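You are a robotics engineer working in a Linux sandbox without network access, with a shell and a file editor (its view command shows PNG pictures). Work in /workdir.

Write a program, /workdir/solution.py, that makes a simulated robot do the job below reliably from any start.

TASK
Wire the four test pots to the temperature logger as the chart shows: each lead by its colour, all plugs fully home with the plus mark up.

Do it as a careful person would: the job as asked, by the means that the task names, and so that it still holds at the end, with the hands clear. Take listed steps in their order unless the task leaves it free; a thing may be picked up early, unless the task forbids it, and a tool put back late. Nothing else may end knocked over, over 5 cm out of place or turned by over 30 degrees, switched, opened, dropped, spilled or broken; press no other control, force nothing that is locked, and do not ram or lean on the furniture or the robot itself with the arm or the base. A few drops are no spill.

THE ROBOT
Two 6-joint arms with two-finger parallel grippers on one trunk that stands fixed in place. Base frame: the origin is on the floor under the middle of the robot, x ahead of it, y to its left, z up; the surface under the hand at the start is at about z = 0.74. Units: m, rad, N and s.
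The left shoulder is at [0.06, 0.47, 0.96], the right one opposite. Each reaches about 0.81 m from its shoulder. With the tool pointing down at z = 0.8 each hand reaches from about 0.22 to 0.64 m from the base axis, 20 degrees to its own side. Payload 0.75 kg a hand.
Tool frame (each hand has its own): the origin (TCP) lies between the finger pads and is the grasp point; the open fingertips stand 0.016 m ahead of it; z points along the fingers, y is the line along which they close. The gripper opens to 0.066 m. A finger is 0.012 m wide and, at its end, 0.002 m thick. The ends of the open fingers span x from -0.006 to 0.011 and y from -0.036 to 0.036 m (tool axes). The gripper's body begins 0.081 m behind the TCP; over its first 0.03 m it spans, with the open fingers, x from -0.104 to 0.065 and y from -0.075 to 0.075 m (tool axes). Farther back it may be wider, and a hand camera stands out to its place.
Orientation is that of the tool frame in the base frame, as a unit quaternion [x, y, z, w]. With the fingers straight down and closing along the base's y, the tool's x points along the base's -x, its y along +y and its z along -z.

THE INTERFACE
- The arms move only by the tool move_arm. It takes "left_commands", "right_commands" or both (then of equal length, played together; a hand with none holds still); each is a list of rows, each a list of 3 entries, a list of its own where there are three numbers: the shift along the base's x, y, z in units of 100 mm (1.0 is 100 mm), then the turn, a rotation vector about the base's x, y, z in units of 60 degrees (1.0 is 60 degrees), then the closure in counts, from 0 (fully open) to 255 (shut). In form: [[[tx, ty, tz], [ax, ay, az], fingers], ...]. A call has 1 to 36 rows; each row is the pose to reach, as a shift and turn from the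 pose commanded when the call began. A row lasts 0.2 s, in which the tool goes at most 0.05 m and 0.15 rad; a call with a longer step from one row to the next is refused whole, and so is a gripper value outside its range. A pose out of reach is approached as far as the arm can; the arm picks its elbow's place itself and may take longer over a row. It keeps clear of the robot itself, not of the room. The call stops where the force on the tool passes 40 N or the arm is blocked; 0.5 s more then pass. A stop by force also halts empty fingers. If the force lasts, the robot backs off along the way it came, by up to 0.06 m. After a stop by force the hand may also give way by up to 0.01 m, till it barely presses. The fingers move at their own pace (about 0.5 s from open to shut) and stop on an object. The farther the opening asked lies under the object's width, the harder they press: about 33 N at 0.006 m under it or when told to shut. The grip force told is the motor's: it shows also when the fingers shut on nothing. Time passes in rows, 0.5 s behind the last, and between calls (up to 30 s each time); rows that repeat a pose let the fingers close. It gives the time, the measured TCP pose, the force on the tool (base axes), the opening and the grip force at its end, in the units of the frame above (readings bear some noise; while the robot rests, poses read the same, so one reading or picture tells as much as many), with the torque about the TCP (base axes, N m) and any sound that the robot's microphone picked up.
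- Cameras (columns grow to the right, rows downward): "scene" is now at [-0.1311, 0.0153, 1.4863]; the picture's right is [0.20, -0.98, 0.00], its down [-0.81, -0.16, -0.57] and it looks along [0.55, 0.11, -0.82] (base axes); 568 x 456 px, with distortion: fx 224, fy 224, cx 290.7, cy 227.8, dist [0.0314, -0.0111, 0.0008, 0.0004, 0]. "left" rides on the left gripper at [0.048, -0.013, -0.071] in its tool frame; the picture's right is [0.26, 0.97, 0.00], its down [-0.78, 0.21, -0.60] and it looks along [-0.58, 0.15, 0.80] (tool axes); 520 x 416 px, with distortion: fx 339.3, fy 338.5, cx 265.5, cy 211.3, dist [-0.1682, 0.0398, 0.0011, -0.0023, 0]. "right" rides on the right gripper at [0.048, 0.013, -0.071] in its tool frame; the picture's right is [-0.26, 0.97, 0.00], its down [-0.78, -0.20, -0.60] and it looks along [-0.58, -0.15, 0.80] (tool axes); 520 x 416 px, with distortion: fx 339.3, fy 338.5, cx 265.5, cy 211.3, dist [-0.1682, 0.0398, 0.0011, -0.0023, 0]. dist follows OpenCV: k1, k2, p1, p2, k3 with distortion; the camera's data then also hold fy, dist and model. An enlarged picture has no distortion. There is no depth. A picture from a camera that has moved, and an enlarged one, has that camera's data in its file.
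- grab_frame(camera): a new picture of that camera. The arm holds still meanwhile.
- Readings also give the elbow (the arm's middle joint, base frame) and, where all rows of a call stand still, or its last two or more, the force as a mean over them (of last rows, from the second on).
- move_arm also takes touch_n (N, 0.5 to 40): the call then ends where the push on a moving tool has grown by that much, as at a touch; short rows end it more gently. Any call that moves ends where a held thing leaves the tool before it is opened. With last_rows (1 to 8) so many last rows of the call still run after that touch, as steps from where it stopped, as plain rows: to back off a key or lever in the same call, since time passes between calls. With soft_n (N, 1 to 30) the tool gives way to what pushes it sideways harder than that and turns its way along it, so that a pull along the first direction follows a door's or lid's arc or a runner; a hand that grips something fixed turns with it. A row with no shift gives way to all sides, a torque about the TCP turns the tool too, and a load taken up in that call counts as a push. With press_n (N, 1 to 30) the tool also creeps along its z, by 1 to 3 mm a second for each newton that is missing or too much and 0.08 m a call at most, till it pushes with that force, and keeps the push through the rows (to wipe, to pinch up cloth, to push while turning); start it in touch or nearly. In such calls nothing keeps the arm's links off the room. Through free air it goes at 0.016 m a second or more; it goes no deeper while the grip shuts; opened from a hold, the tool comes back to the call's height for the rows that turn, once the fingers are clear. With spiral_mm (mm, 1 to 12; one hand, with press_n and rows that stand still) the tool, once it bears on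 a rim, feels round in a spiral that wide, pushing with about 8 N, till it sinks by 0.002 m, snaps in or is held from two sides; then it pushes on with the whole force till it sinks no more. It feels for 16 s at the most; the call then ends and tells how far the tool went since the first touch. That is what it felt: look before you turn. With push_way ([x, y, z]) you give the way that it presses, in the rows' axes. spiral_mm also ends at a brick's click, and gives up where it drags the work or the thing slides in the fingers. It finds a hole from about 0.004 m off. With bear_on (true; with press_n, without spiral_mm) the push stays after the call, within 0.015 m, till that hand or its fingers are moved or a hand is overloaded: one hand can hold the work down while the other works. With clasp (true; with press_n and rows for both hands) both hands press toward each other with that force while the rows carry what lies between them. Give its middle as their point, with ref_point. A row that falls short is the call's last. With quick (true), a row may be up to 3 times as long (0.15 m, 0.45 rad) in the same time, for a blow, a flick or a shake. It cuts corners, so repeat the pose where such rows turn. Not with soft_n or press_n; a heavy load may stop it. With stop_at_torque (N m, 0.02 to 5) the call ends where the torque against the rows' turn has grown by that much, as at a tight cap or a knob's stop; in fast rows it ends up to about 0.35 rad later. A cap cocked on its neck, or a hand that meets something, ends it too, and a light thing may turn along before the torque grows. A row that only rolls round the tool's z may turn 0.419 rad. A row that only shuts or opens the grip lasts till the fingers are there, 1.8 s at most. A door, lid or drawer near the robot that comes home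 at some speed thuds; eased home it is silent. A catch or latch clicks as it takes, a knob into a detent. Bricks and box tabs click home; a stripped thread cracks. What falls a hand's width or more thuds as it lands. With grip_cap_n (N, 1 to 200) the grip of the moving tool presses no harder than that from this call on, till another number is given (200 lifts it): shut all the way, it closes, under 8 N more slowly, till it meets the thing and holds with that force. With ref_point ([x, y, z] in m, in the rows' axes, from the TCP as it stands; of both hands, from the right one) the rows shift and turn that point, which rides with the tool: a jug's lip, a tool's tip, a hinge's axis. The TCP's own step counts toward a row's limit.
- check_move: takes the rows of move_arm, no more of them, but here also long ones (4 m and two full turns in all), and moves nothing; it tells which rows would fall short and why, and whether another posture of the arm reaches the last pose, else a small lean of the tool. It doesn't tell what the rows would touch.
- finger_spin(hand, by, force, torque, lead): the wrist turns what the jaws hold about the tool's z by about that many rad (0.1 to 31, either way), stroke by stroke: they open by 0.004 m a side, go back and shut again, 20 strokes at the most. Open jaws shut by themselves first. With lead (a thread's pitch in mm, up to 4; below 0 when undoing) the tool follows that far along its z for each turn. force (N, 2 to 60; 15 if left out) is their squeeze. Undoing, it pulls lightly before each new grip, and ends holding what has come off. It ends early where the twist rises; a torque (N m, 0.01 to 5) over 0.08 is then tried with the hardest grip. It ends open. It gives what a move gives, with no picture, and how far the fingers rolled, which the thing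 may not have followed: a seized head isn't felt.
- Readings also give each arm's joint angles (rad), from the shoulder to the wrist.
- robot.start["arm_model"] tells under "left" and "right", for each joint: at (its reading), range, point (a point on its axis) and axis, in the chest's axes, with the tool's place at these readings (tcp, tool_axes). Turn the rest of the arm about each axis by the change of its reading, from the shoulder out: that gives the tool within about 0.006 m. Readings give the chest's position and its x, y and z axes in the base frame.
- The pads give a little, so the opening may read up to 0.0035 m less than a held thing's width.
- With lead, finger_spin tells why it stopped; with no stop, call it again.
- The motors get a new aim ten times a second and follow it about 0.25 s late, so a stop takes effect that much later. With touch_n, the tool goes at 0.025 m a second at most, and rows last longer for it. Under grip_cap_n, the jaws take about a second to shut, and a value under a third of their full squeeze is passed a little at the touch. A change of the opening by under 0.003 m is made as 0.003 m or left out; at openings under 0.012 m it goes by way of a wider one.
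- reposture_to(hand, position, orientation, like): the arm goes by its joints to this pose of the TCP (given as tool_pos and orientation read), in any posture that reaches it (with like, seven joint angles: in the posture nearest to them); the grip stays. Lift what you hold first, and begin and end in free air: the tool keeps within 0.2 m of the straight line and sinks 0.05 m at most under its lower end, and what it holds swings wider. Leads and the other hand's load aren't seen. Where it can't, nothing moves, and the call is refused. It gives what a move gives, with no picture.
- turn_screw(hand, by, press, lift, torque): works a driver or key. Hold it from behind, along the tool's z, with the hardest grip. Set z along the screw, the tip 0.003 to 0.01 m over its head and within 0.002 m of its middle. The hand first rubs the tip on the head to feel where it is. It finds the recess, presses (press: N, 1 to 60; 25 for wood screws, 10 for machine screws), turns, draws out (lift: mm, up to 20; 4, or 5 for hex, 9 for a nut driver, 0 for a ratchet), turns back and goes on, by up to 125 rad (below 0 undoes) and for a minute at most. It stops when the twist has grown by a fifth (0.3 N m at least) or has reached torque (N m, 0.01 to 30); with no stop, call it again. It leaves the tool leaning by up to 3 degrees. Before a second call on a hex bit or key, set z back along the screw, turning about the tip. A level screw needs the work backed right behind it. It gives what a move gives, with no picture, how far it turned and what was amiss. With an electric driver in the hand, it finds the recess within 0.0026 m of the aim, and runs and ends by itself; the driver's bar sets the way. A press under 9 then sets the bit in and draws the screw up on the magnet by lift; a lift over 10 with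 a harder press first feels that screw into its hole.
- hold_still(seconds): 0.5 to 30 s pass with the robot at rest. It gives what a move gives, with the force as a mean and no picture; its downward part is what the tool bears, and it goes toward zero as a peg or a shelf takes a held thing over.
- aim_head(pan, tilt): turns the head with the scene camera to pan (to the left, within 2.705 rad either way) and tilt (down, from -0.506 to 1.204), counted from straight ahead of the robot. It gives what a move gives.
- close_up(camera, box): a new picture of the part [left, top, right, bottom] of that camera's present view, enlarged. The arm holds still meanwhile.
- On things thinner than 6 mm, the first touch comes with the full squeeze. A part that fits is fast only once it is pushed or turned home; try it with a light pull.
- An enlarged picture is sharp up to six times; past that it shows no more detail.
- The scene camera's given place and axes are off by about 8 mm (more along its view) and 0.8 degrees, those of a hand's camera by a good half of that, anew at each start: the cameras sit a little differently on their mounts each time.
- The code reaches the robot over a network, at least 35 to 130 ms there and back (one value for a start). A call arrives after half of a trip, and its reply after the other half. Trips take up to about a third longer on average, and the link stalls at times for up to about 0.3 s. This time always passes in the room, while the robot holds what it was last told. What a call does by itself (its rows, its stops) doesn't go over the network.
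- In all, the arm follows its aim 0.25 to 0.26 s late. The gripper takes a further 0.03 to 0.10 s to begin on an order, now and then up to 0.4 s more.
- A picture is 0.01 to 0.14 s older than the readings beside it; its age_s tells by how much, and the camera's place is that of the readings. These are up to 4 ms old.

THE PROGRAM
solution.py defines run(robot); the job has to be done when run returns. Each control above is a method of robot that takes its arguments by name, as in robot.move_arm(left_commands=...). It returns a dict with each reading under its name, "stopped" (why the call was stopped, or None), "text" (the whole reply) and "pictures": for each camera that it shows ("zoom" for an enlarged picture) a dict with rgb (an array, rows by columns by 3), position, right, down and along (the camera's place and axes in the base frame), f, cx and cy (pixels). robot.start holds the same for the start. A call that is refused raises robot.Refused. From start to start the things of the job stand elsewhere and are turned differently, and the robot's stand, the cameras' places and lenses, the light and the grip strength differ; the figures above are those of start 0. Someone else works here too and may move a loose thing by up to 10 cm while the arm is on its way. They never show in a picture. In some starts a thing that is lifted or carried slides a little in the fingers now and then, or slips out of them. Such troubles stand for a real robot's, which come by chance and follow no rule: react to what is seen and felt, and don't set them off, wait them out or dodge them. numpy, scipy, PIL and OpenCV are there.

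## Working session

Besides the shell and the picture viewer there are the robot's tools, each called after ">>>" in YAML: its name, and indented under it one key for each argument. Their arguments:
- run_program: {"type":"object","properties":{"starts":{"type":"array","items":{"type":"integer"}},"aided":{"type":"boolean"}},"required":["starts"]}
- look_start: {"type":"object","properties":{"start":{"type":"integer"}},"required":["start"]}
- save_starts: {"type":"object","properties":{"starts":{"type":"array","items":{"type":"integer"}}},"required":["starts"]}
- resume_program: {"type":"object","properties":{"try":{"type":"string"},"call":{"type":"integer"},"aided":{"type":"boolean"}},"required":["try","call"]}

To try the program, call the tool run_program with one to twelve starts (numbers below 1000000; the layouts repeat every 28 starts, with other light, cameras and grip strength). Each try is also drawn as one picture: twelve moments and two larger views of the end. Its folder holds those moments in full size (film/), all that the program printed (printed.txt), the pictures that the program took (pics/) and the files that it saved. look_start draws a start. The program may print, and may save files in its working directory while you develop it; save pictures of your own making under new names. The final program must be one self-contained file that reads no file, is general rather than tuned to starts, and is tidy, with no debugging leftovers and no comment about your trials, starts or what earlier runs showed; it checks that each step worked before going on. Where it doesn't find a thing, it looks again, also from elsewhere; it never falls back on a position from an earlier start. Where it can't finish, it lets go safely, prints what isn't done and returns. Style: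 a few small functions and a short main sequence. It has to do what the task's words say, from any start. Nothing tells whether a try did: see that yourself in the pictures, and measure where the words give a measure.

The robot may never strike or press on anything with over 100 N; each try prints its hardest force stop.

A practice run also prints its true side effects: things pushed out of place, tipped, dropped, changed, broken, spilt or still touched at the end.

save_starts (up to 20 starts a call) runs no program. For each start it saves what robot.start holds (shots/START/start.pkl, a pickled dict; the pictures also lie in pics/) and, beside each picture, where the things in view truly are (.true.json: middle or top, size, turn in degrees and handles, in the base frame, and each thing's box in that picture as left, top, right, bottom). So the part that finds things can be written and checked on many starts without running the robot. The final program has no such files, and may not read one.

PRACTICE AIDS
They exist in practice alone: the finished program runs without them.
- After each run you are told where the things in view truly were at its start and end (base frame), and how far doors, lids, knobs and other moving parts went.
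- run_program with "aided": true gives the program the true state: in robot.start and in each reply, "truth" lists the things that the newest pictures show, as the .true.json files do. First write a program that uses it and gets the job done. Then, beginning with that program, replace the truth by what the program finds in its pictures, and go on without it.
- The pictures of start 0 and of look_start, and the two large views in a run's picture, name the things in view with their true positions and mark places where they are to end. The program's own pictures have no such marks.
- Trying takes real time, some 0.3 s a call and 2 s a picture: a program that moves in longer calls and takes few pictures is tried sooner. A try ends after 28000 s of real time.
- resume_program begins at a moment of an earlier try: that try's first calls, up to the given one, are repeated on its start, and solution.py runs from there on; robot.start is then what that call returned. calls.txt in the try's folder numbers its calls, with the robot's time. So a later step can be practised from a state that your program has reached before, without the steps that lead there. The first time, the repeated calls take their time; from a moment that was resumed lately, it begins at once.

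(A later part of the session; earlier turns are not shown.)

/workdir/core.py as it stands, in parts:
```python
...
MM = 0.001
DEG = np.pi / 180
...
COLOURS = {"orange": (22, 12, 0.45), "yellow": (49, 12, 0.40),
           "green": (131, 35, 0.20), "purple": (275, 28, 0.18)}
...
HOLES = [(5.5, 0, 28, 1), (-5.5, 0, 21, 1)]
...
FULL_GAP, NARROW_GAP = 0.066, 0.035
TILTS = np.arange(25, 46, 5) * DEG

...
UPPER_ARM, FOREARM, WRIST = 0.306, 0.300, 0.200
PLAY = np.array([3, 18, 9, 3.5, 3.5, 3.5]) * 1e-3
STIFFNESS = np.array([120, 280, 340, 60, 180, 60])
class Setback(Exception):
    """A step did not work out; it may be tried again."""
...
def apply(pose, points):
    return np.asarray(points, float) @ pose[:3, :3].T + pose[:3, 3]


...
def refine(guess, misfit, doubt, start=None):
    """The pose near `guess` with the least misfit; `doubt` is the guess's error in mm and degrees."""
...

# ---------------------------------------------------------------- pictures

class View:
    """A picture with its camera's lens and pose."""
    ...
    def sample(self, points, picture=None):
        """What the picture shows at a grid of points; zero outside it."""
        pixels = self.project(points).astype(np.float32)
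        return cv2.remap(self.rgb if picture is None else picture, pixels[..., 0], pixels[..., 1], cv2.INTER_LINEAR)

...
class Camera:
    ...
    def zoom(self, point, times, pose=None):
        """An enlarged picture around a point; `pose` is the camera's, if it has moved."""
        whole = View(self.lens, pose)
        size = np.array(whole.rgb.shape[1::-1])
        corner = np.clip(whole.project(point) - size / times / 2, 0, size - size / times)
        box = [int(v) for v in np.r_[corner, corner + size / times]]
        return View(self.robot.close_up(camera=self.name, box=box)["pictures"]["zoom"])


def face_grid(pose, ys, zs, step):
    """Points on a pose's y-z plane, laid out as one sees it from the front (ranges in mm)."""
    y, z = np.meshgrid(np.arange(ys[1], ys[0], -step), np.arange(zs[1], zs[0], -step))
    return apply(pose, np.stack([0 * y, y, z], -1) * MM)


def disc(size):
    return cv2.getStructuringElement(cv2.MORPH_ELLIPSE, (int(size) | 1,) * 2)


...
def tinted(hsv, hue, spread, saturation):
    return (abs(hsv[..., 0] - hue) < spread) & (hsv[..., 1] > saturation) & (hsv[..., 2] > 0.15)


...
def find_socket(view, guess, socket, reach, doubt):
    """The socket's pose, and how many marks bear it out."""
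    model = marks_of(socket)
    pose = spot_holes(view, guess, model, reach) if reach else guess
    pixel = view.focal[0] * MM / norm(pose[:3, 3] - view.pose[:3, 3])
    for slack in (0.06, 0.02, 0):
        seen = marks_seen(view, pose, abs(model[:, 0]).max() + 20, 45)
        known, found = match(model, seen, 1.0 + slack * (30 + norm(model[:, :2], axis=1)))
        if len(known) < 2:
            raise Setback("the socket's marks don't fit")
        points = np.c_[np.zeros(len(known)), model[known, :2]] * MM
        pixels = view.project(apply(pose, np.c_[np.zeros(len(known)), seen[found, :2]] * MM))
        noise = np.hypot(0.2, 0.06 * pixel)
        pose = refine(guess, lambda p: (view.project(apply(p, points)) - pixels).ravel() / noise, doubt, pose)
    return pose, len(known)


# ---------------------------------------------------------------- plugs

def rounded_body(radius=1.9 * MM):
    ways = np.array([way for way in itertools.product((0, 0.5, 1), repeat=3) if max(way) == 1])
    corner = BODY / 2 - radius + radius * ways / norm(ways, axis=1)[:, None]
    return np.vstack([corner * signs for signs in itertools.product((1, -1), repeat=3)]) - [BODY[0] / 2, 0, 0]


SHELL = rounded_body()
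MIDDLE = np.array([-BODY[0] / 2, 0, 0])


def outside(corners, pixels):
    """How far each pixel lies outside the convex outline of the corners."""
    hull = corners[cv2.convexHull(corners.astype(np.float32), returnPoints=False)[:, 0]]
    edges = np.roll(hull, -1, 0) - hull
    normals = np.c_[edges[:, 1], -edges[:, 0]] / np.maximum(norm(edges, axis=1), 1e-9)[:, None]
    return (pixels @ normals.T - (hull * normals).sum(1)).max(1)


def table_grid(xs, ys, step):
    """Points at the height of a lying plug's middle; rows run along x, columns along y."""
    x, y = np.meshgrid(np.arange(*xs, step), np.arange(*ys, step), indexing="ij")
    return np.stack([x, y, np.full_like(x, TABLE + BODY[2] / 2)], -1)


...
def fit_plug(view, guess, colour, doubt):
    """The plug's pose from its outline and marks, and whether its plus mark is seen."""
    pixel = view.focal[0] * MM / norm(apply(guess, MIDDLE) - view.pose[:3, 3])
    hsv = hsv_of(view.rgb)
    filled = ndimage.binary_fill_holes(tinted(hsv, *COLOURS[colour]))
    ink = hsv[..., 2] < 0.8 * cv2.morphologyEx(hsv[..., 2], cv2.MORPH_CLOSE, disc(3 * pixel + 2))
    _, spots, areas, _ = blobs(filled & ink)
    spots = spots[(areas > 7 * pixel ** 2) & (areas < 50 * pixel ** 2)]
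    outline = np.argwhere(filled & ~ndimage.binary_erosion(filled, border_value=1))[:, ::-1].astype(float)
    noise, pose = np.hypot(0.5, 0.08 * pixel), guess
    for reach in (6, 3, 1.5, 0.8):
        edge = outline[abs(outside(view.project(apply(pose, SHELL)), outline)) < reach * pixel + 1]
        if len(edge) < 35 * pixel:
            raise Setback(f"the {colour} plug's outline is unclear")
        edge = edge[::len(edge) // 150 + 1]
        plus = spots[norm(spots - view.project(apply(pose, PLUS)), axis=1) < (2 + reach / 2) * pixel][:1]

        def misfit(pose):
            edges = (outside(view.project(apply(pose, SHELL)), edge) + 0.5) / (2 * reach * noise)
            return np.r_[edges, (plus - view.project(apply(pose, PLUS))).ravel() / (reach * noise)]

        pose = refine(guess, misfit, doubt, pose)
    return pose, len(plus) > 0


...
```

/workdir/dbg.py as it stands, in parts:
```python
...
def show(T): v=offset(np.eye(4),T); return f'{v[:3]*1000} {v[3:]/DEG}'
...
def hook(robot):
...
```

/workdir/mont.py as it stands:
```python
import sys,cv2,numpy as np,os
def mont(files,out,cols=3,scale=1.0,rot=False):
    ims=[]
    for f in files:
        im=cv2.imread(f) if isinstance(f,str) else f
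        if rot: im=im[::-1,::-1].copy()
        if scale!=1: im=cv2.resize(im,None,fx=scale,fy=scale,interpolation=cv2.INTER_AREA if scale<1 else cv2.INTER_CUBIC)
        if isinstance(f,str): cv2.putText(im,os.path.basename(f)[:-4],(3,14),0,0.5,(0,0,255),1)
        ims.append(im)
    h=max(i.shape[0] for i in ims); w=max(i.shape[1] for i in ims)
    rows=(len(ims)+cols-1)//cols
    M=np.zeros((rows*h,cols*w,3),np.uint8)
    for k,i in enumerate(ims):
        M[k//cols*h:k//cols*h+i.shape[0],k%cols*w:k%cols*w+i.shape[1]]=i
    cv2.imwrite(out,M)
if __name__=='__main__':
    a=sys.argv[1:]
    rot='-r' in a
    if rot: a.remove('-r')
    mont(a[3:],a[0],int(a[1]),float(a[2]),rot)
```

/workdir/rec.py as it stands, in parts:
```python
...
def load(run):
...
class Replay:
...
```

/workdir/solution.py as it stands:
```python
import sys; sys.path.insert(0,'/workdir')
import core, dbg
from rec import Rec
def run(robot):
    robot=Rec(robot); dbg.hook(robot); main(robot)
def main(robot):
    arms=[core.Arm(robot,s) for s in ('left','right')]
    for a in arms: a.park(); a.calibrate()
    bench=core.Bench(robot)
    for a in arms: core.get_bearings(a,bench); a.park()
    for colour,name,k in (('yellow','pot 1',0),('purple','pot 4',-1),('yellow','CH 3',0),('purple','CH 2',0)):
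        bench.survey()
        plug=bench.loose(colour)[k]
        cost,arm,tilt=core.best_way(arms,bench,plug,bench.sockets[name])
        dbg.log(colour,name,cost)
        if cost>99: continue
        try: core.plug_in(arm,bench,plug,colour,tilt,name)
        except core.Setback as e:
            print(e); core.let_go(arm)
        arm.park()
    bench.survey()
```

```bash
cd /workdir; ls runs; cat runs/012_start4/log.txt; ls runs/012_start4 runs/012_start4/ov
```

```text
003_start0
004_start0
005_start0
006_start0
007_start0
007_start13
007_start24
007_start3
008_start0
008_start13
008_start3
009_start0
010_start0
011_start0
012_start4
#9    sock 16 [-29.5 -24.2   2.7] [-1.3 -0.5 -5.2]
#9 bearings left [-26.6 -15.    1.1] [-0. -0. -0.] lean [-4.6  0.5 -2.7] mount [ 1.9 -0.8  3.7]
#12    sock 19 [-19.1  12.2  -2. ] [ 3.8  1.7 -1.4]
#12 bearings right [-18.7   8.9  -4.6] [-0.  0. -0.] lean [ 1.6 -1.7 -3.7] mount [ 0.3 -6.  -4.4]
#16 yellow pot 1 0.0
#16 pick left yellow 25 [462.3  98. ] -10
#18    plug [5.4 6.1 0. ] [-0.   0.   3.3] lean [-2.6  2.7 -3.6] q [1.65, -0.41, 0.55]
#20    plug [-1.5 -1.7 -0.2] [-0.   0.  -0.3] lean [-3.3  2.7 -3.2] q [1.63, -0.57, 0.54]
#23    plug [-0.  -0.5 -0.1] [ 0.   0.  -0.1] lean [-3.5  2.1 -3.1] q [1.64, -0.6, 0.49]
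#26   held [-2.7  0.3 -1.7] [-0.3 -0.3 -1.4] gap 0.024
#27  line_up pot 1 q [2.34, -0.95, 0.22]
#28    sock 2 [ 5.6  2.1 -1.1] [ 0.1 -0.  -0.3] at [-100.5   -4.    11.5] [-0.5  0.2  1. ]
#30    sock 2 [1.7 1.3 2.2] [ 0. -0. -0.] at [-60.5  -4.2  -2.1] [-0.4 -0.4  0.1]
#32    sock 2 [1.6 1.9 1.5] [ 0.  0. -0.] at [-42.   -1.8  -1.7] [-0.5  0.3 -0.9]
#34    sock 2 [0.8 0.4 0.4] [ 0. -0. -0.] at [-28.3  -0.7  -1. ] [ 0.4 -0.2  0.4]
#36    sock none at [-21.3  -0.6   0.7] [-0.2  0.5 -0.5]
#38   entered [-9.   0.2 -2.3] [-0.1  0.3 -0.1] [-10.1   3.4   1.8] held [-2.4  0.3 -1.9] [-0.6 -0.1 -1.6] q [2.01, -0.49, 0.27]
#39    push [-7.6  1.7 -2.3] [0.1 0.3 0. ] [-11.5   1.   -0.9] 
#40    push [-6.8  1.8 -2.2] [ 0.1  0.2 -0.1] [-11.   -2.3   0.3] 
#41    push [-5.5  1.6 -2.1] [ 0.2  0.2 -0.1] [-14.3   0.3  -2. ] 
#42    push [-3.5  1.7 -1.6] [-0.  -0.3  0.1] [-12.3  -2.1  -2.5] 
#43    push [-2.2  2.  -1.5] [ 0.1 -0.3  0. ] [-12.8  -2.1  -2. ] 
#44    push [-1.7  1.9 -1.5] [ 0.  -0.4 -0.1] [-16.2  -2.1  -2.6] 
#45    push [-1.5  1.9 -1.7] [ 0.  -0.3 -0.1] [-20.6   1.6  -2.7] 
#46    push [-0.3  2.1 -1.5] [ 0.  -0.6 -0.2] [-16.9  -3.8  -0.4] 
#47    push [-0.1  2.2 -1.6] [-0.1 -0.4 -0.5] [-27.7   1.2  -1.6] 
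#48    push [ 0.4  2.3 -1.6] [-0.1 -0.4 -0.5] [-30.8   0.5  -1. ] 
#49    push [ 1.5  2.2 -1.4] [ 0.1 -0.8 -0.3] [-23.1  -2.4  -2.9] 
#50    push [ 4.8  2.2 -0.7] [ 0.2 -1.1 -0.4] [-24.3  -1.7  -3.2] snap
#58 purple pot 4 0.0
#58 pick right purple 25 [ 433.4 -108.9] -20
#60    plug [ 0.3  4.1 -0.1] [ 0.  -0.   2.5] lean [ 1.5 -1.9 -3.7] q [1.52, -0.51, 0.89]
#62    plug [ 0.  -0.2  0.7] [-0.  0. -0.] lean [ 1.6 -1.9 -3.7] q [1.51, -0.52, 0.83]
#65    plug [-0.   0.1 -0.1] [ 0.  -0.  -0.1] lean [ 1.4 -2.  -3.6] q [1.53, -0.53, 0.79]
#68   held [ 0.2  0.3 -0.9] [-0.7 -1.3  1.6] gap 0.0243
#69  line_up pot 4 q [2.16, -0.51, 0.36]
#70    sock 7 [ 3.1 -0.9  8.6] [ 0.4 -1.7 -1. ] at [-100.9    2.1    1.8] [0.8 4.6 1.9]
#72    sock 2 [-1.7 -0.5 -1.3] [-0. -0. -0.] at [-55.4   3.2   2.1] [ 0.4 -1.8 -0.3]
#74    sock 2 [ 0.1 -0.4  0.7] [-0. -0.  0.] at [-41.5  -0.1  -1.9] [-0.1 -0.3 -0. ]
#76    sock 2 [ 0.5 -0.6  0.5] [-0. -0.  0.] at [-28.5   0.1  -0.7] [-0.3  0.1 -0.2]
#78    sock none at [-19.5   0.3  -1.9] [ 0.1  0.2 -0.2]
#80   entered [-9.2 -0.6 -1.4] [-0.   0.1 -0.1] [-9.9 -3.5  0.7] held [ 0.   0.3 -0.9] [-0.2 -0.5  1.6] q [1.89, -0.46, 0.41]
#81    push [-8.1 -1.3 -1. ] [ 0.1  0.2 -0. ] [-7.9  1.4  1.7] 
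#82    push [-7.3 -1.2 -1.2] [-0.   0.2 -0.2] [-14.5  -0.1  -2.5] 
#83    push [-6.  -1.4 -0.9] [-0.3 -0.   0.1] [-12.5   2.4  -2.4] 
#84    push [-3.9 -1.4 -0.7] [ 0.  -0.1  0.2] [-16.5  -0.3  -1.4] 
#85    push [-3.1 -1.5 -0.5] [-0.  -0.3  0.2] [-14.9   3.4  -2.2] 
#86    push [-2.5 -1.4 -0.6] [ 0.2 -0.4 -0.1] [-17.7   1.2  -2.1] 
#87    push [-1.8 -1.5 -0.8] [ 0.1 -0.5 -0. ] [-21.8   0.   -1.3] 
#88    push [ 1.  -1.5 -0.2] [-0.  -0.8  0.2] [-19.3   1.9  -4.5] 
#89    push [ 2.8 -1.4 -0.4] [-0.1 -0.9  0.3] [-19.7   1.5  -5. ] snap
#97 yellow CH 3 4.628872115019087
#97 pick left yellow 40 [477.5 -12.9] -20
#99    plug [-3.2 -1.1  0.8] [-0.   0.  -4.1] lean [-3.6  0.8 -3.3] q [1.4, -0.89, 0.47]
#101    plug [-0.6  0.2  0.8] [ 0. -0.  0.] lean [-3.7  0.1 -3.3] q [1.42, -0.87, 0.39]
#104    plug [-0.4  0.1 -0.1] [-0.   0.   0.3] lean [-3.5  0.1 -3.4] q [1.41, -0.86, 0.37]
#107   no plus
#107   held [-0.3  1.1 -4.9] [0.6 8.8 0.8] gap 0.024
#108  line_up CH 3 q [1.35, -1.13, 0.85]
#109   no plus
#109    sock none at [-93.6  -0.2   4.9] [1.  0.1 2.4]
#109 line_up FAILED the socket's holes are not in view
runs/012_start4:
calls.txt
film
film.png
log.txt
ov
pics
printed.txt
rec.pkl
solution.py

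runs/012_start4/ov:
007sock.jpg
009sock.jpg
012sock.jpg
018plug.jpg
020plug.jpg
023plug.jpg
026plug.jpg
028plug.jpg
028sock.jpg
030plug.jpg
030sock.jpg
032plug.jpg
032sock.jpg
034plug.jpg
034sock.jpg
036plug.jpg
036sockfail.jpg
060plug.jpg
062plug.jpg
065plug.jpg
068plug.jpg
070plug.jpg
070sock.jpg
072plug.jpg
072sock.jpg
074plug.jpg
074sock.jpg
076plug.jpg
076sock.jpg
078plug.jpg
078sockfail.jpg
099plug.jpg
101plug.jpg
104plug.jpg
107plug.jpg
109plug.jpg
109sockfail.jpg
```

```bash
cd /workdir; sed -n 340,372p core.py; python3 mont.py v/m.png 3 1 runs/012_start4/ov/{028sock,030sock,032sock,034sock,036sockfail,107plug,109sockfail,070sock,076sock}.jpg
```

```text
    def __init__(self, robot, side):
        self.robot, self.side = robot, side
        model = robot.start["arm_model"][side]
        chest = from_axes(*robot.start["chest axes"], robot.start["chest position"])
        self.zero, self.range, points, axes = (np.delete(model[key], 2, 0) for key in ("at", "range", "point", "axis"))
        self.points, self.axes = apply(chest, points), axes @ chest[:3, :3].T
        self.tool = chest @ from_axes(*model["tool_axes"], model["tcp"])
        self.lean = np.eye(4)
        self.take(robot.start)
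        self.aim, self.grip, self.shift = self.joints, 0, np.eye(4)
        self.camera = Camera(robot, side)
        self.mount = self.given_mount = inv(self.pose) @ View(self.camera.lens).pose

    def take(self, reply):
        *axis, w = reply[self.side + "_orientation"]
        turn = np.array(axis) * 2 * np.arctan2(norm(axis), w) / max(norm(axis), 1e-9)
        self.pose = frame(reply[self.side + "_tool_pos"], turn) @ self.lean
        self.joints = self.solve(self.pose, np.delete(reply[self.side + "_joint angles"], 2))
        self.gap = reply[self.side + "_finger_gap"]
        self.force = np.array(reply[self.side + "_force"])
        self.stopped, self.heard = reply["stopped"], reply.get("heard") or ""

    def forward(self, joints):
        """The tool's pose at these joint angles, and its Jacobian."""
        link, axes, points = np.eye(4), [], []
        for axis, point, angle in zip(self.axes, self.points, joints - self.zero):
            axes.append(link[:3, :3] @ axis)
            points.append(apply(link, point))
            turn = frame(turn=axis * angle)
            link = link @ frame(point - apply(turn, point)) @ turn
        pose = link @ self.tool @ self.lean
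        return pose, np.vstack([np.cross(axes, pose[:3, 3] - np.array(points)).T, np.transpose(axes)])
```

View /workdir/v/m.png

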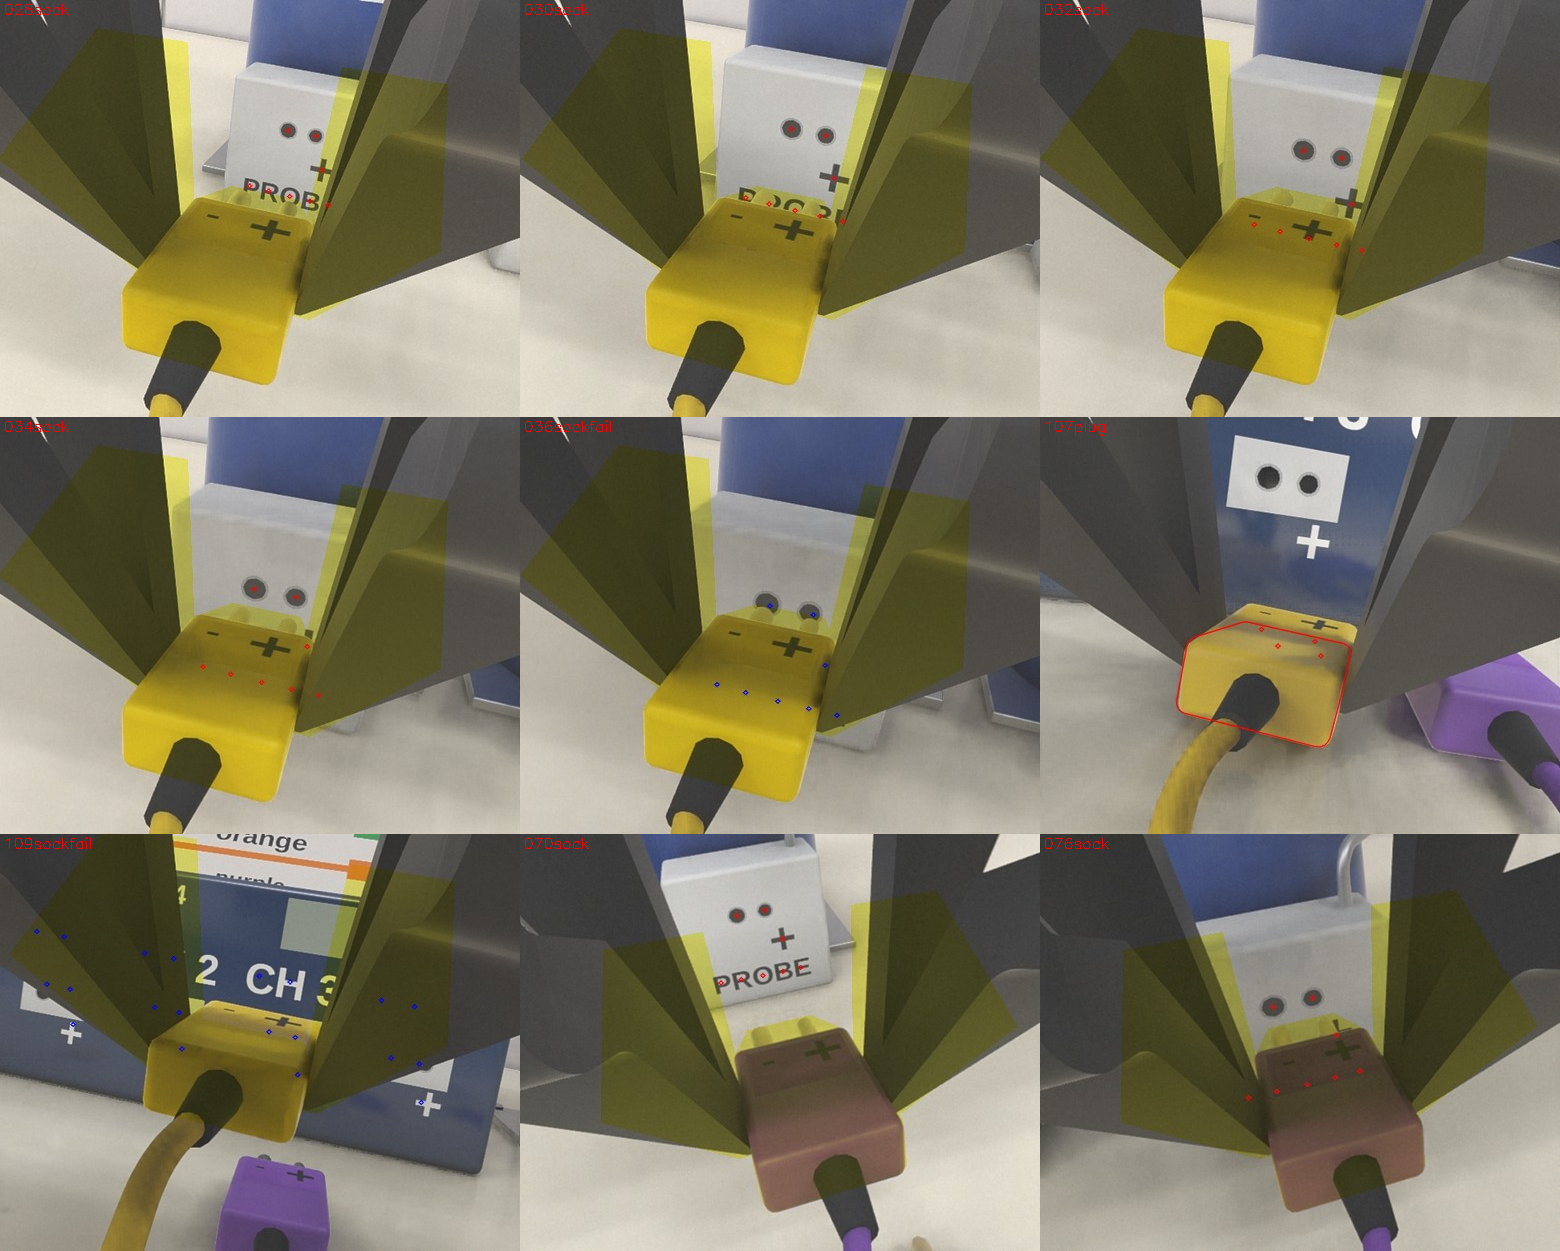

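View /workdir/runs/012_start4/film.png

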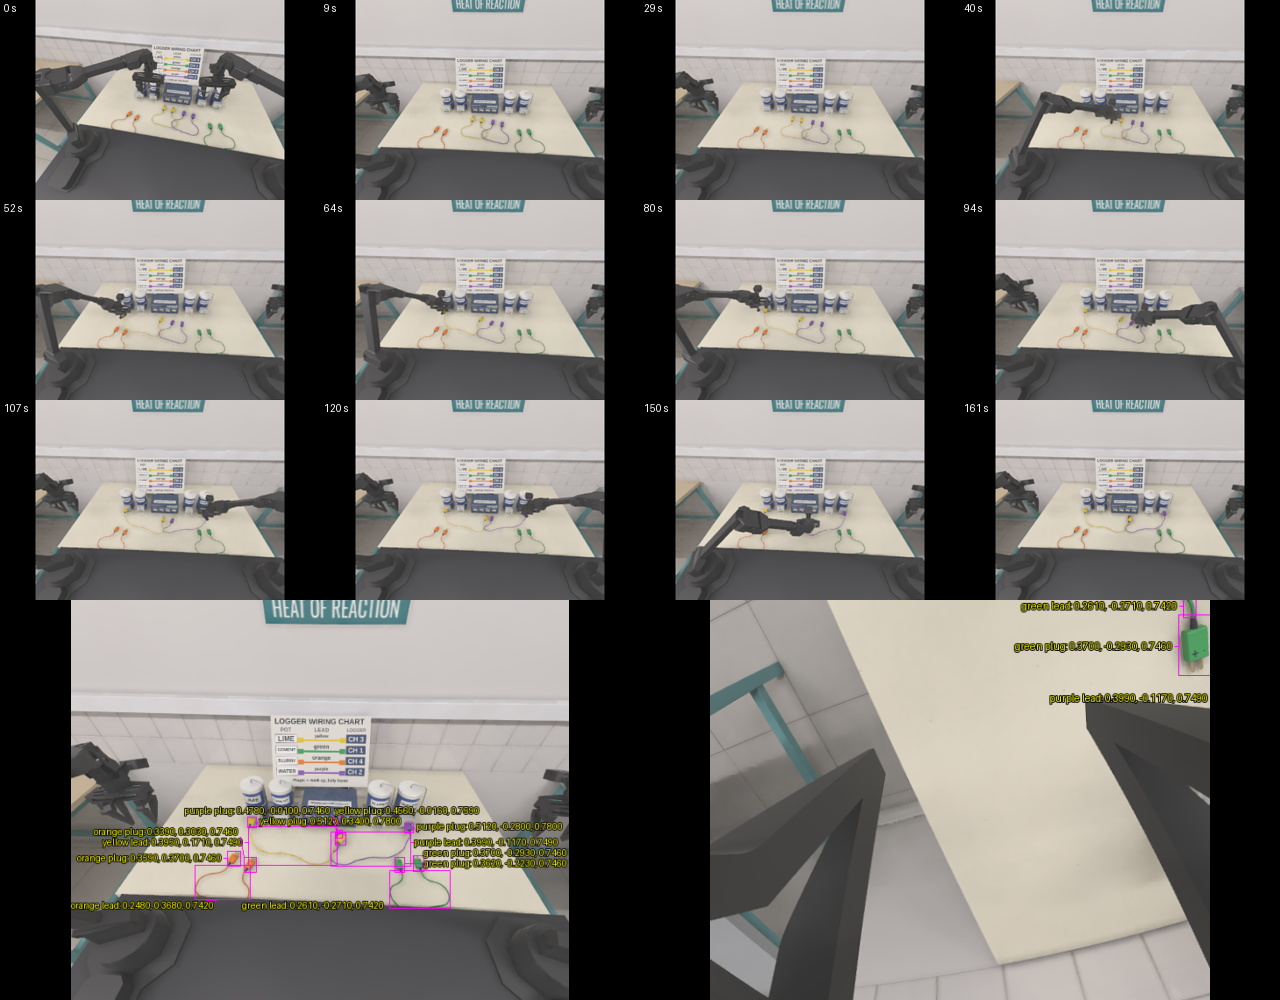

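```bash
cd /workdir; python3 - <<'E'
import json,glob
f=glob.glob('shots/0/pics/*scene*.true.json'); print(f); d=json.load(open(f[0])); print(json.dumps(d)[:1500])
for s in range(28):
    d=json.load(open(glob.glob(f'shots/{s}/pics/*scene*.true.json')[0]))
    T=d if isinstance(d,list) else d.get('things',d)
    o=[]
    for t in T:
        if 'plug' in t['name']:
            p=t.get('middle',t.get('top')); o.append((p[1],f"{t['name'][0]}{p[0]*100:3.0f},{p[1]*100:3.0f}/{t.get('turn',t.get('turn_deg',0)):4.0f}"))
    print(s,' | '.join(x for _,x in sorted(o,reverse=True)))
E
```

```text
['shots/0/pics/000_scene.true.json']
{"time_s": 0.0, "things": [{"name": "yellow lead", "centre": [0.346, 0.286, 0.742], "corners": [[0.3, 0.209, 0.742], [0.418, 0.241, 0.746], [0.428, 0.31, 0.746], [0.323, 0.37, 0.742]], "top_z": 0.746, "box": [225, 210, 270, 240]}, {"name": "yellow plug", "centre": [0.456, 0.306, 0.746], "size": [0.025, 0.013, 0.06], "yaw": -98.0, "tilt": 90, "foot_top_z": [0.74, 0.753], "box": [246, 199, 255, 210]}, {"name": "yellow plug", "centre": [0.446, 0.237, 0.746], "size": [0.025, 0.013, 0.06], "yaw": -98.0, "tilt": 90, "foot_top_z": [0.74, 0.753], "box": [262, 203, 270, 214]}, {"name": "green lead", "centre": [0.266, -0.255, 0.742], "corners": [[0.204, -0.198, 0.742], [0.268, -0.344, 0.742], [0.351, -0.259, 0.746], [0.326, -0.194, 0.746]], "top_z": 0.746, "box": [361, 249, 416, 283]}, {"name": "green plug", "centre": [0.352, -0.184, 0.746], "size": [0.025, 0.013, 0.06], "yaw": -69.0, "tilt": 90, "foot_top_z": [0.74, 0.753], "box": [363, 238, 373, 252]}, {"name": "green plug", "centre": [0.378, -0.249, 0.746], "size": [0.025, 0.013, 0.06], "yaw": -69.0, "tilt": 90, "foot_top_z": [0.74, 0.753], "box": [380, 235, 390, 249]}, {"name": "orange lead", "centre": [0.263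, 0.395, 0.743], "corners": [[0.243, 0.333, 0.742], [0.302, 0.316, 0.747], [0.32, 0.451, 0.746], [0.217, 0.47, 0.742]], "top_z": 0.749, "box": [190, 224, 238, 250]}, {"name": "orange plug", "centre": [0.344, 0.465, 0.746], "size": [0.025, 0.013, 0.06], "yaw": -60.0, "tilt": 90, "foot_top_z": [0.74, 0.753], "box": [201, 213, 209Traceback (most recent call last):
  File "<stdin>", line 9, in <module>
TypeError: 'NoneType' object is not subscriptable
```

```bash
cd /workdir; python3 - <<'E'
import json,glob,numpy as np,cv2
M=[]
col={'y':(0,200,230),'g':(0,160,0),'o':(0,120,255),'p':(200,0,150)}
for s in range(28):
    T=json.load(open(f'shots/{s}/pics/000_scene.true.json'))['things']
    o=[]
    for t in T:
        if 'plug' in t['name']:
            p=t['centre']; o.append((p[1],f"{t['name'][0]}{p[0]*100:3.0f},{p[1]*100:3.0f}/{t['yaw']+90:3.0f}"))
    print(s,' |'.join(x for _,x in sorted(o,reverse=True)))
print(set(t['name'] for t in T))
E
```

```text
0 o 34, 46/ 30 |o 36, 43/ 38 |y 46, 31/ -8 |y 45, 24/ -8 |p 48,  9/-12 |p 46,  3/-12 |g 35,-18/ 21 |g 38,-25/ 21
1 o 34, 36/  1 |o 34, 29/  1 |y 39, 15/-19 |y 37,  9/-19 |p 44, -9/ 25 |p 48,-15/ 25 |g 34,-21/ 20 |g 36,-28/ 20
2 o 36, 35/-21 |o 34, 28/-21 |y 42, 20/  5 |y 43, 13/  5 |p 43, -8/ 18 |p 45,-15/ 18 |g 41,-29/-20 |g 39,-35/-20
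3 o 43, 44/ 24 |o 47, 37/ 23 |y 49, 28/ -5 |y 48, 21/ -1 |p 43, -7/-29 |p 40,-13/-29 |g 38,-20/  2 |g 38,-27/  2
4 o 36, 37/-17 |o 34, 30/-17 |y 46, 12/ -7 |y 45,  5/ -8 |p 44, -4/-11 |p 43,-11/-11 |g 36,-22/  7 |g 37,-29/  7
5 o 43, 30/ -2 |o 42, 23/ -2 |y 46,  9/ -9 |y 44,  2/ -4 |p 40, -7/-27 |p 37,-13/-26 |g 39,-28/  6 |g 40,-35/  6
6 o 45, 29/-24 |o 42, 23/-24 |y 42, 17/-13 |y 41, 10/-14 |p 41,-12/ 14 |p 43,-19/ 14 |g 39,-31/ 20 |g 42,-37/ 20
7 o 46, 35/ 29 |o 49, 29/ 29 |y 40,  9/ 35 |y 45,  4/ 35 |p 49, -7/  4 |p 48,-14/  2 |g 39,-25/ 34 |g 43,-31/ 34
8 o 36, 35/ -4 |o 36, 28/ -4 |y 44, 19/ -7 |y 44, 12/ -7 |p 41,  4/  3 |p 41, -3/  2 |g 48,-20/-35 |g 44,-25/-35
9 o 41, 41/ 16 |o 43, 34/ 16 |y 39, 22/ -5 |y 38, 15/ -5 |p 38, -4/-12 |p 36,-11/-12 |g 44,-30/ 35 |g 48,-36/ 35
10 o 42, 42/-11 |o 41, 35/-11 |y 41, 15/ 24 |y 44,  8/ 24 |p 42,  2/ -1 |p 41, -5/ -1 |g 36,-22/  7 |g 37,-30/  7
11 o 40, 30/ 19 |o 43, 24/ 20 |y 45, 11/ -9 |y 42,  4/-13 |p 45, -0/  3 |p 46, -7/  5 |g 40,-17/ 35 |g 44,-23/ 35
12 o 34, 36/ -2 |o 34, 29/ -4 |y 36, 19/  2 |y 36, 12/  1 |p 46, -6/-23 |p 43,-13/-23 |g 34,-22/ 25 |g 37,-28/ 25
13 o 46, 46/-12 |o 44, 39/ -8 |y 43, 25/-25 |y 40, 20/-33 |p 42,-12/-15 |p 40,-18/-15 |g 37,-25/-31 |g 34,-31/-31
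14 o 48, 46/-33 |o 44, 41/-33 |y 40, 19/ -1 |y 40, 12/ -2 |p 43,  3/ -6 |p 43, -4/ -6 |g 42,-26/  4 |g 42,-34/  4
15 o 47, 37/ -4 |o 46, 30/ -4 |y 33, 12/ 28 |y 38,  5/ 21 |p 41, -3/  6 |p 41,-10/  6 |g 45,-23/  7 |g 46,-30/  7
16 o 40, 42/  4 |o 41, 35/  4 |y 40, 21/ -5 |y 40, 14/ -5 |p 46,-15/ 21 |p 48,-21/ 17 |g 41,-33/  9 |g 44,-39/ 10
17 o 42, 44/-16 |o 40, 37/-16 |y 40, 30/ 36 |y 44, 24/ 36 |p 47, 13/-25 |p 44,  7/-25 |g 46,-23/ -8 |g 46,-30/ -8
18 o 40, 34/  2 |o 40, 27/  2 |y 38, 20/ -7 |y 37, 14/ -9 |p 41,  5/-38 |p 37, -1/-38 |g 35,-28/ 20 |g 37,-35/ 20
19 o 45, 37/  3 |o 45, 30/  3 |y 43, 14/ -6 |y 42,  7/-10 |p 43,  0/-13 |p 41, -6/-13 |g 46,-34/ 15 |g 48,-41/ 15
20 o 39, 37/-11 |o 38, 30/-11 |y 45, 17/-32 |y 42, 11/-32 |p 48,-11/ -8 |p 47,-18/ -8 |g 41,-27/-32 |g 37,-33/-31
21 o 46, 42/  4 |o 47, 35/  4 |y 39, 19/ -4 |y 39, 12/ -4 |p 46, -5/  2 |p 47,-12/  2 |g 38,-18/ 33 |g 42,-24/ 33
22 o 44, 44/-14 |o 42, 37/-14 |y 42, 21/-25 |y 40, 14/-25 |p 45, -6/-22 |p 43,-13/-22 |g 43,-20/ 20 |g 45,-27/ 20
23 o 48, 45/ -9 |o 46, 38/ -9 |y 45, 17/-21 |y 43, 10/-21 |p 44,  4/ -2 |p 44, -3/ -2 |g 43,-21/-20 |g 40,-28/-20
24 o 42, 54/-37 |o 38, 48/-37 |y 37, 32/ 10 |y 38, 25/ 10 |p 38, 16/ 12 |p 40,  9/ 13 |g 36,-13/  9 |g 37,-20/  9
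25 o 40, 26/-21 |o 38, 19/-21 |y 45, 10/  0 |y 45,  3/  0 |p 46, -7/-21 |p 44,-14/-21 |g 36,-31/-17 |g 34,-38/-17
26 o 51, 43/-35 |o 47, 38/-35 |y 47, 14/-31 |y 44,  8/-31 |p 38, -8/ 12 |p 40,-15/ 11 |g 38,-26/  5 |g 39,-32/  6
27 o 33, 39/ 13 |o 34, 32/ 16 |y 39, 19/-31 |y 35, 13/-31 |p 44,  6/-31 |p 41,  0/-31 |g 44,-29/ -9 |g 43,-36/ -9
{'green plug', 'purple plug', 'yellow lead', 'yellow plug', 'green lead', 'orange plug', 'purple lead', 'orange lead'}
```

```bash
cd /workdir; cat > t9.py <<'E'
import core,rec,cv2,numpy as np,sys
from core import *
L=rec.load(sys.argv[1])
Z=[(i,e) for i,e in enumerate(L) if e[0]=='close_up' and e[1]['camera']=='scene']
print([i for i,_ in Z])
grid=table_grid((0.08,0.56),(-0.55,0.65),1*MM)
out=[]
for k in (1,4,7,10,13):
    if k+3>len(Z): break
    m=np.max([View(e[2]['pictures']['zoom']).sample(grid) for _,e in Z[k:k+3]],0)[::-1,::-1,::-1].copy()
    for x in np.arange(0.1,0.56,0.1): cv2.putText(m,f'{x:.1f}',(0,int((0.56-x)*1000)),0,0.5,(0,0,255)); cv2.line(m,(30,int((0.56-x)*1000)),(60,int((0.56-x)*1000)),(0,0,255))
    out.append(m)
from mont import mont
mont(out[:4],'v/m.png',2,0.7)
E
python3 t9.py 012_start4; cat runs/012_start4/printed.txt | tail -5; tail -3 runs/012_start4/calls.txt
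```

```text
[7, 14, 15, 16, 56, 57, 58, 95, 96, 97, 115, 116, 117]
                                       ~~~~^^^^^^^
  File "solution.py", line 13, in main
    plug=bench.loose(colour)[k]
         ~~~~~~~~~~~~~~~~~~~^^^
IndexError: list index out of range
115 160.5 s close_up
116 160.6 s close_up
117 160.7 s close_up
```

View /workdir/v/m.png

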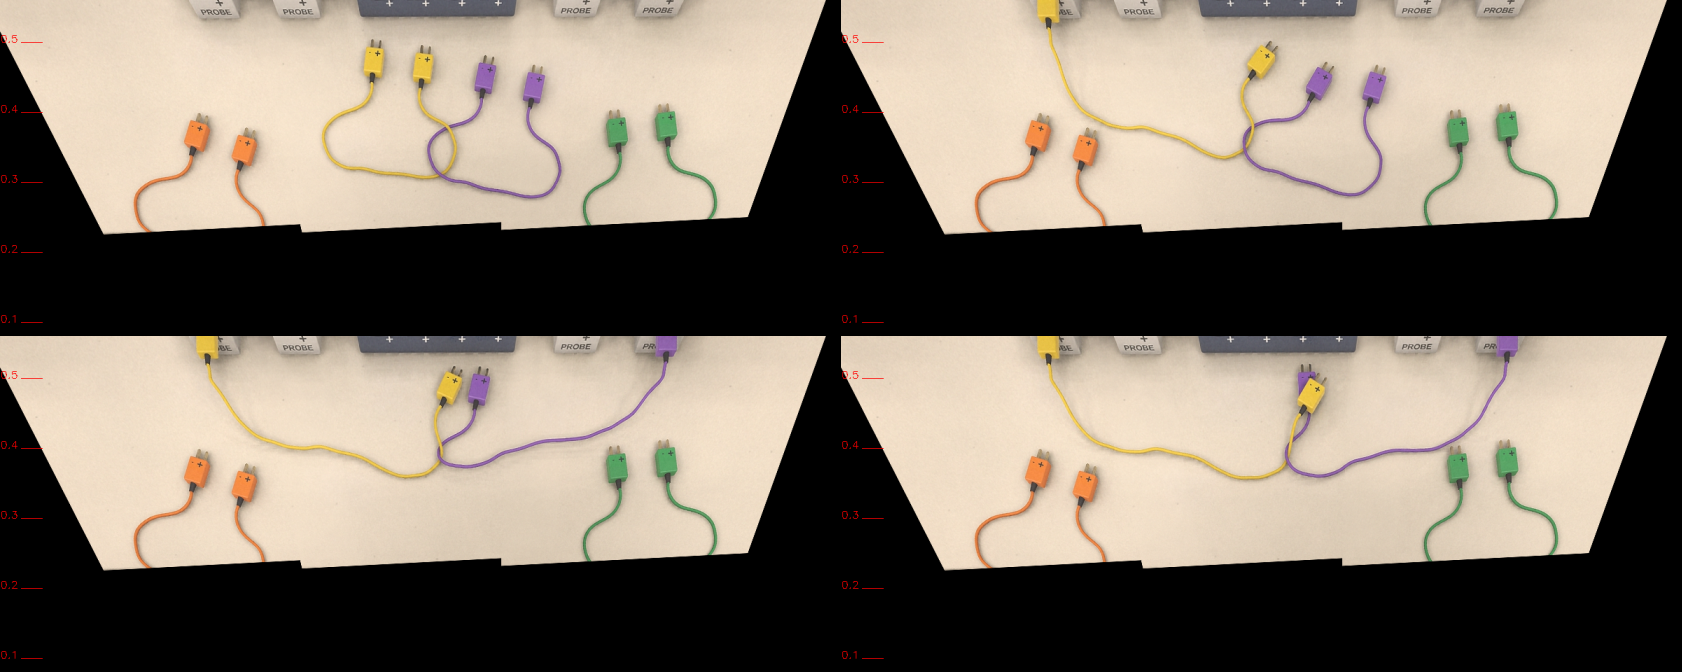

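```bash
cd /workdir; python3 - <<'E'
import re
s=open('core.py').read()
s=s.replace('''    filled = ndimage.binary_fill_holes(tinted(hsv, *COLOURS[colour]))
''','''    tint = tinted(hsv, *COLOURS[colour]).astype(np.uint8)
    filled = ndimage.binary_fill_holes(cv2.morphologyEx(tint, cv2.MORPH_CLOSE, disc(6 * pixel)))
''')
s=s.replace('TILTS = np.arange(25, 46, 5) * DEG','TILTS = np.array([22, 26, 30, 33, 36]) * DEG')
s=s.replace('PLAY = np.array([3, 18, 9, 3.5, 3.5, 3.5]) * 1e-3','PLAY = np.array([3, 18, 6, 3.5, 3.5, 3.5]) * 1e-3')
s=s.replace('''    return pose, len(known)

''','''    return pose, len(known)


def fit_holes(view, guess, doubt):
    """The socket's pose from as much of its holes' rims as the pins leave in view."""
    holes = np.array(HOLES)

    def misfit(pose, points):
        eye, points = apply(inv(pose), view.pose[:3, 3]), apply(inv(pose), points)
        on_face = (eye + (points - eye) * eye[0] / (eye[0] - points[:, :1]))[:, 1:] / MM
        return (norm(on_face[:, None] - holes[:, :2], axis=2) - np.sqrt(holes[:, 2] / np.pi)).min(1)

    grid = face_grid(guess, (-12, 12), (-6.5, 6.5), 0.2)
    red = cv2.GaussianBlur(view.sample(grid)[..., 0].astype(np.float32), (0, 0), 1.2)
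    clear = ndimage.binary_erosion(view.sample(grid, view.clear), iterations=2)
    dark = ndimage.binary_fill_holes(red < 0.66 * np.percentile(red * clear, 85))
    rims, pose = grid[dark & ~ndimage.binary_erosion(dark) & clear], guess
    for reach in (3, 1.5, 0.6):
        rim = rims[abs(misfit(pose, rims)) < reach]
        if len(rim) < 35:
            raise Setback("the socket's holes are hidden")
        pose = refine(guess, lambda p: misfit(p, rim) / reach, doubt, pose)
    return pose

''')
open('core.py','w').write(s)
E
cat > t10.py <<'E'
# offline: replay 012 with new fits (moves are taken from the record)
import core,dbg,rec,sys,os,numpy as np,cv2
from core import *
import solution
os.makedirs('/tmp/w',exist_ok=True); os.chdir('/tmp/w'); os.system('rm -rf ov')
R=rec.Replay('012_start4'); dbg.hook(R)
core.TILTS=np.arange(25,46,5)*DEG
f=core.find_socket
def g(view,guess,socket,reach,doubt):
    if reach==0:
        try:
            p=fit_holes(view,guess,doubt); dbg.log('   RIM ',dbg.show(inv(guess)@p))
        except Setback as e: dbg.log(e)
    return f(view,guess,socket,reach,doubt)
core.find_socket=g
try: solution.main(R)
except BaseException as e: print(repr(e))
E
python3 t10.py; grep -v push /tmp/w/log.txt | cut -c1-130 | sed -n '10,70p'; python3 mont.py v/m.png 3 1 /tmp/w/ov/{026plug,107plug,109plug}.jpg
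```

```text
the socket's holes are not in view
IndexError('list index out of range')
#26   held [-1.   0.8 -2.4] [ 0.5 -2.9 -0.6] gap 0.024
#27  line_up pot 1 q [2.34, -0.95, 0.22]
#28    sock 2 [ 5.2  2.1 -1.3] [ 0.2 -0.  -0.3] at [-99.4  -3.6  11.3] [ 0.6 -0.6  2.2]
#30    RIM  [3.6 1.5 1.6] [ 0.1 -0.  -0. ]
#30    sock 2 [1.9 1.3 2.2] [ 0.1  0.  -0. ] at [-60.5  -4.3  -1.9] [-0.4  0.1 -0. ]
#32    RIM  [3.3 2.1 0.9] [ 0. -0. -0.]
#32    sock 2 [1.7 1.9 1.5] [ 0.  0. -0.] at [-41.2  -1.   -1.9] [ 1.  -0.7  0.9]
#34    RIM  [ 1.8  0.6 -0. ] [ 0. -0. -0.]
#34    sock 2 [0.8 0.4 0.4] [ 0.  0. -0.] at [-28.2  -0.5  -0.9] [ 1.3 -0.2  1.2]
#36    RIM  [ 0.1  0.9 -0.1] [ 0.  0. -0.]
#36    sock none at [-20.4   0.3   0.5] [ 1.7 -0.5  1.6]
#38   entered [-8.1  1.1 -2.5] [ 1.8 -0.7  2. ] [-10.1   3.4   1.8] held [-1.6  1.2 -2.2] [ 1.2 -1.3  0.6] q [2.01, -0.49, 0.27]
#58 purple pot 4 0.0
#58 pick right purple 25 [ 433.4 -108.9] -20
#60    plug [ 0.3  4.1 -0.1] [ 0.  -0.   2.5] lean [ 1.6 -1.8 -3.7] q [1.52, -0.51, 0.89]
#62    plug [ 0.1 -0.2  0.7] [0. 0. 0.] lean [ 1.6 -1.9 -3.7] q [1.51, -0.52, 0.83]
#65    plug [-0.   0.1 -0.1] [-0.   0.  -0.1] lean [ 1.4 -2.  -3.6] q [1.53, -0.53, 0.79]
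#68   held [ 0.2  0.4 -0.9] [-0.8 -1.3  1.6] gap 0.0243
#69  line_up pot 4 q [2.16, -0.51, 0.36]
#70    sock 7 [ 3.2 -0.8  8.6] [ 0.4 -1.6 -1.1] at [-99.7   1.7   1.1] [0.5 2.8 1.2]
#72    RIM  [-0.4 -0.6 -1.8] [-0. -0. -0.]
#72    sock 2 [-1.8 -0.5 -1.3] [-0. -0. -0.] at [-55.5   3.2   2. ] [ 0.4 -1.9 -0.3]
#74    RIM  [ 1.4 -0.5  0.1] [-0. -0.  0.]
#74    sock 2 [ 0.1 -0.4  0.7] [-0. -0.  0.] at [-41.8  -0.2  -1.8] [-0.4  0.2 -0.1]
#76    RIM  [ 1.4 -0.6 -0. ] [-0. -0.  0.]
#76    sock 2 [ 0.4 -0.6  0.5] [-0. -0.  0.] at [-28.8   0.2  -0.5] [-0.2  0.5 -0.1]
#78    RIM  [ 0.7 -0.4 -0.6] [ 0. -0.  0.]
#78    sock none at [-19.3   0.4  -2. ] [ 0.  -0.2 -0.3]
#80   entered [-9.  -0.6 -1.5] [-0.1 -0.3 -0.1] [-9.9 -3.5  0.7] held [ 0.2  0.4 -1. ] [-0.3 -0.8  1.6] q [1.89, -0.46, 0.41]
#97 yellow CH 3 4.628872115019087
#97 pick left yellow 40 [477.5 -12.9] -20
#99    plug [-3.2 -1.   0.7] [-0.   0.  -4.1] lean [-3.7  0.9 -3.3] q [1.4, -0.89, 0.47]
#101    plug [-0.6  0.1  0.8] [-0.  -0.   0.1] lean [-3.7  0.2 -3.3] q [1.42, -0.87, 0.39]
#104    plug [-0.4  0.2 -0.1] [ 0.  -0.   0.3] lean [-3.7  0.2 -3.3] q [1.41, -0.86, 0.37]
#107   no plus
#107   held [ 0.3  0.3 -0.3] [-0.6 -0.3 -1. ] gap 0.024
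#108  line_up CH 3 q [1.35, -1.13, 0.85]
#109   no plus
#109    sock none at [-94.   -2.2  10.2] [ -0.5 -10.1  -1.9]
#109 line_up FAILED the socket's holes are not in view
```

View /workdir/v/m.png

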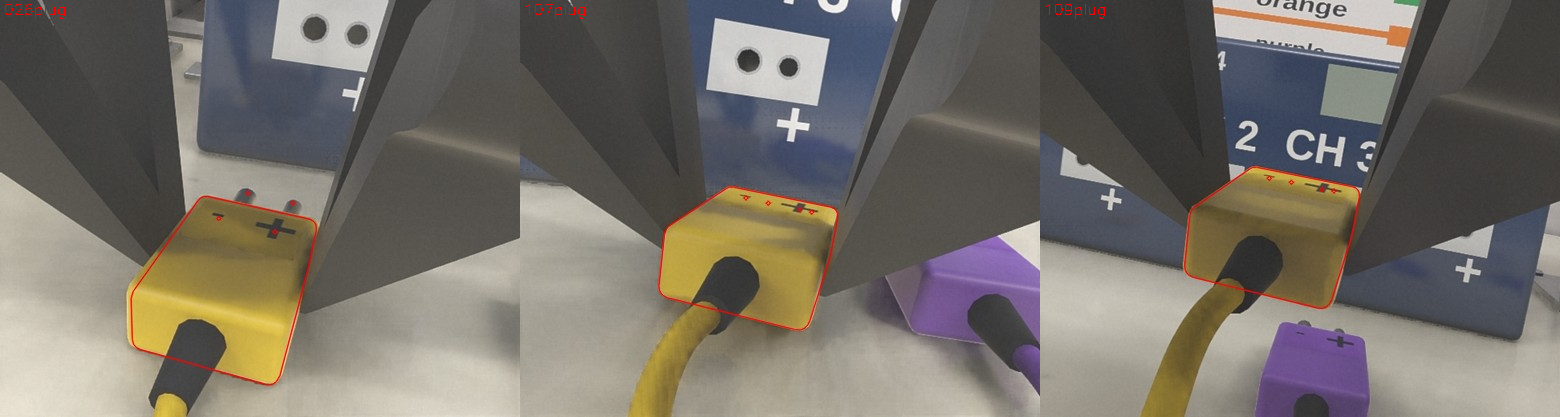

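```bash
cd /workdir; cat > t11.py <<'E'
import core,rec,cv2,numpy as np,sys
from core import *
from mont import mont
L=rec.load('012_start4'); out=[]
def chroma(rgb,hue):
    rgb=cv2.GaussianBlur(rgb.astype(np.float32)/255,(0,0),0.8)
    way=np.cos((hue-np.array([0,120,240]))*DEG)/1.5
    return rgb@way/(rgb.max(2)+0.2)
for n,c in ((26,'yellow'),(107,'yellow'),(68,'purple'),(76,'purple'),(104,'yellow')):
    im=L[n][2]['pictures']['zoom']['rgb'][::-1,::-1]
    ch=chroma(im,COLOURS[c][0]); y,x=np.argwhere(ch>0.6*ch.max()).mean(0).astype(int)
    sl=np.s_[max(0,y-130):y+130,max(0,x-150):x+150]
    g=np.hypot(cv2.Sobel(ch,-1,1,0),cv2.Sobel(ch,-1,0,1))/8
    f=cv2.GaussianBlur(im.astype(np.float32)/255,(0,0),0.8); g2=np.sqrt((cv2.Sobel(f,-1,1,0)**2+cv2.Sobel(f,-1,0,1)**2).sum(2))/8
    out+= [im[sl][...,::-1].copy()]+[cv2.cvtColor(np.clip(a[sl]*k,0,255).astype(np.uint8),cv2.COLOR_GRAY2BGR) for a,k in ((ch+0.1,400),(g,5000),(g2,3000))]
mont(out,'v/m.png',4,1)
E
python3 t11.py
```

```text
(no output)
```

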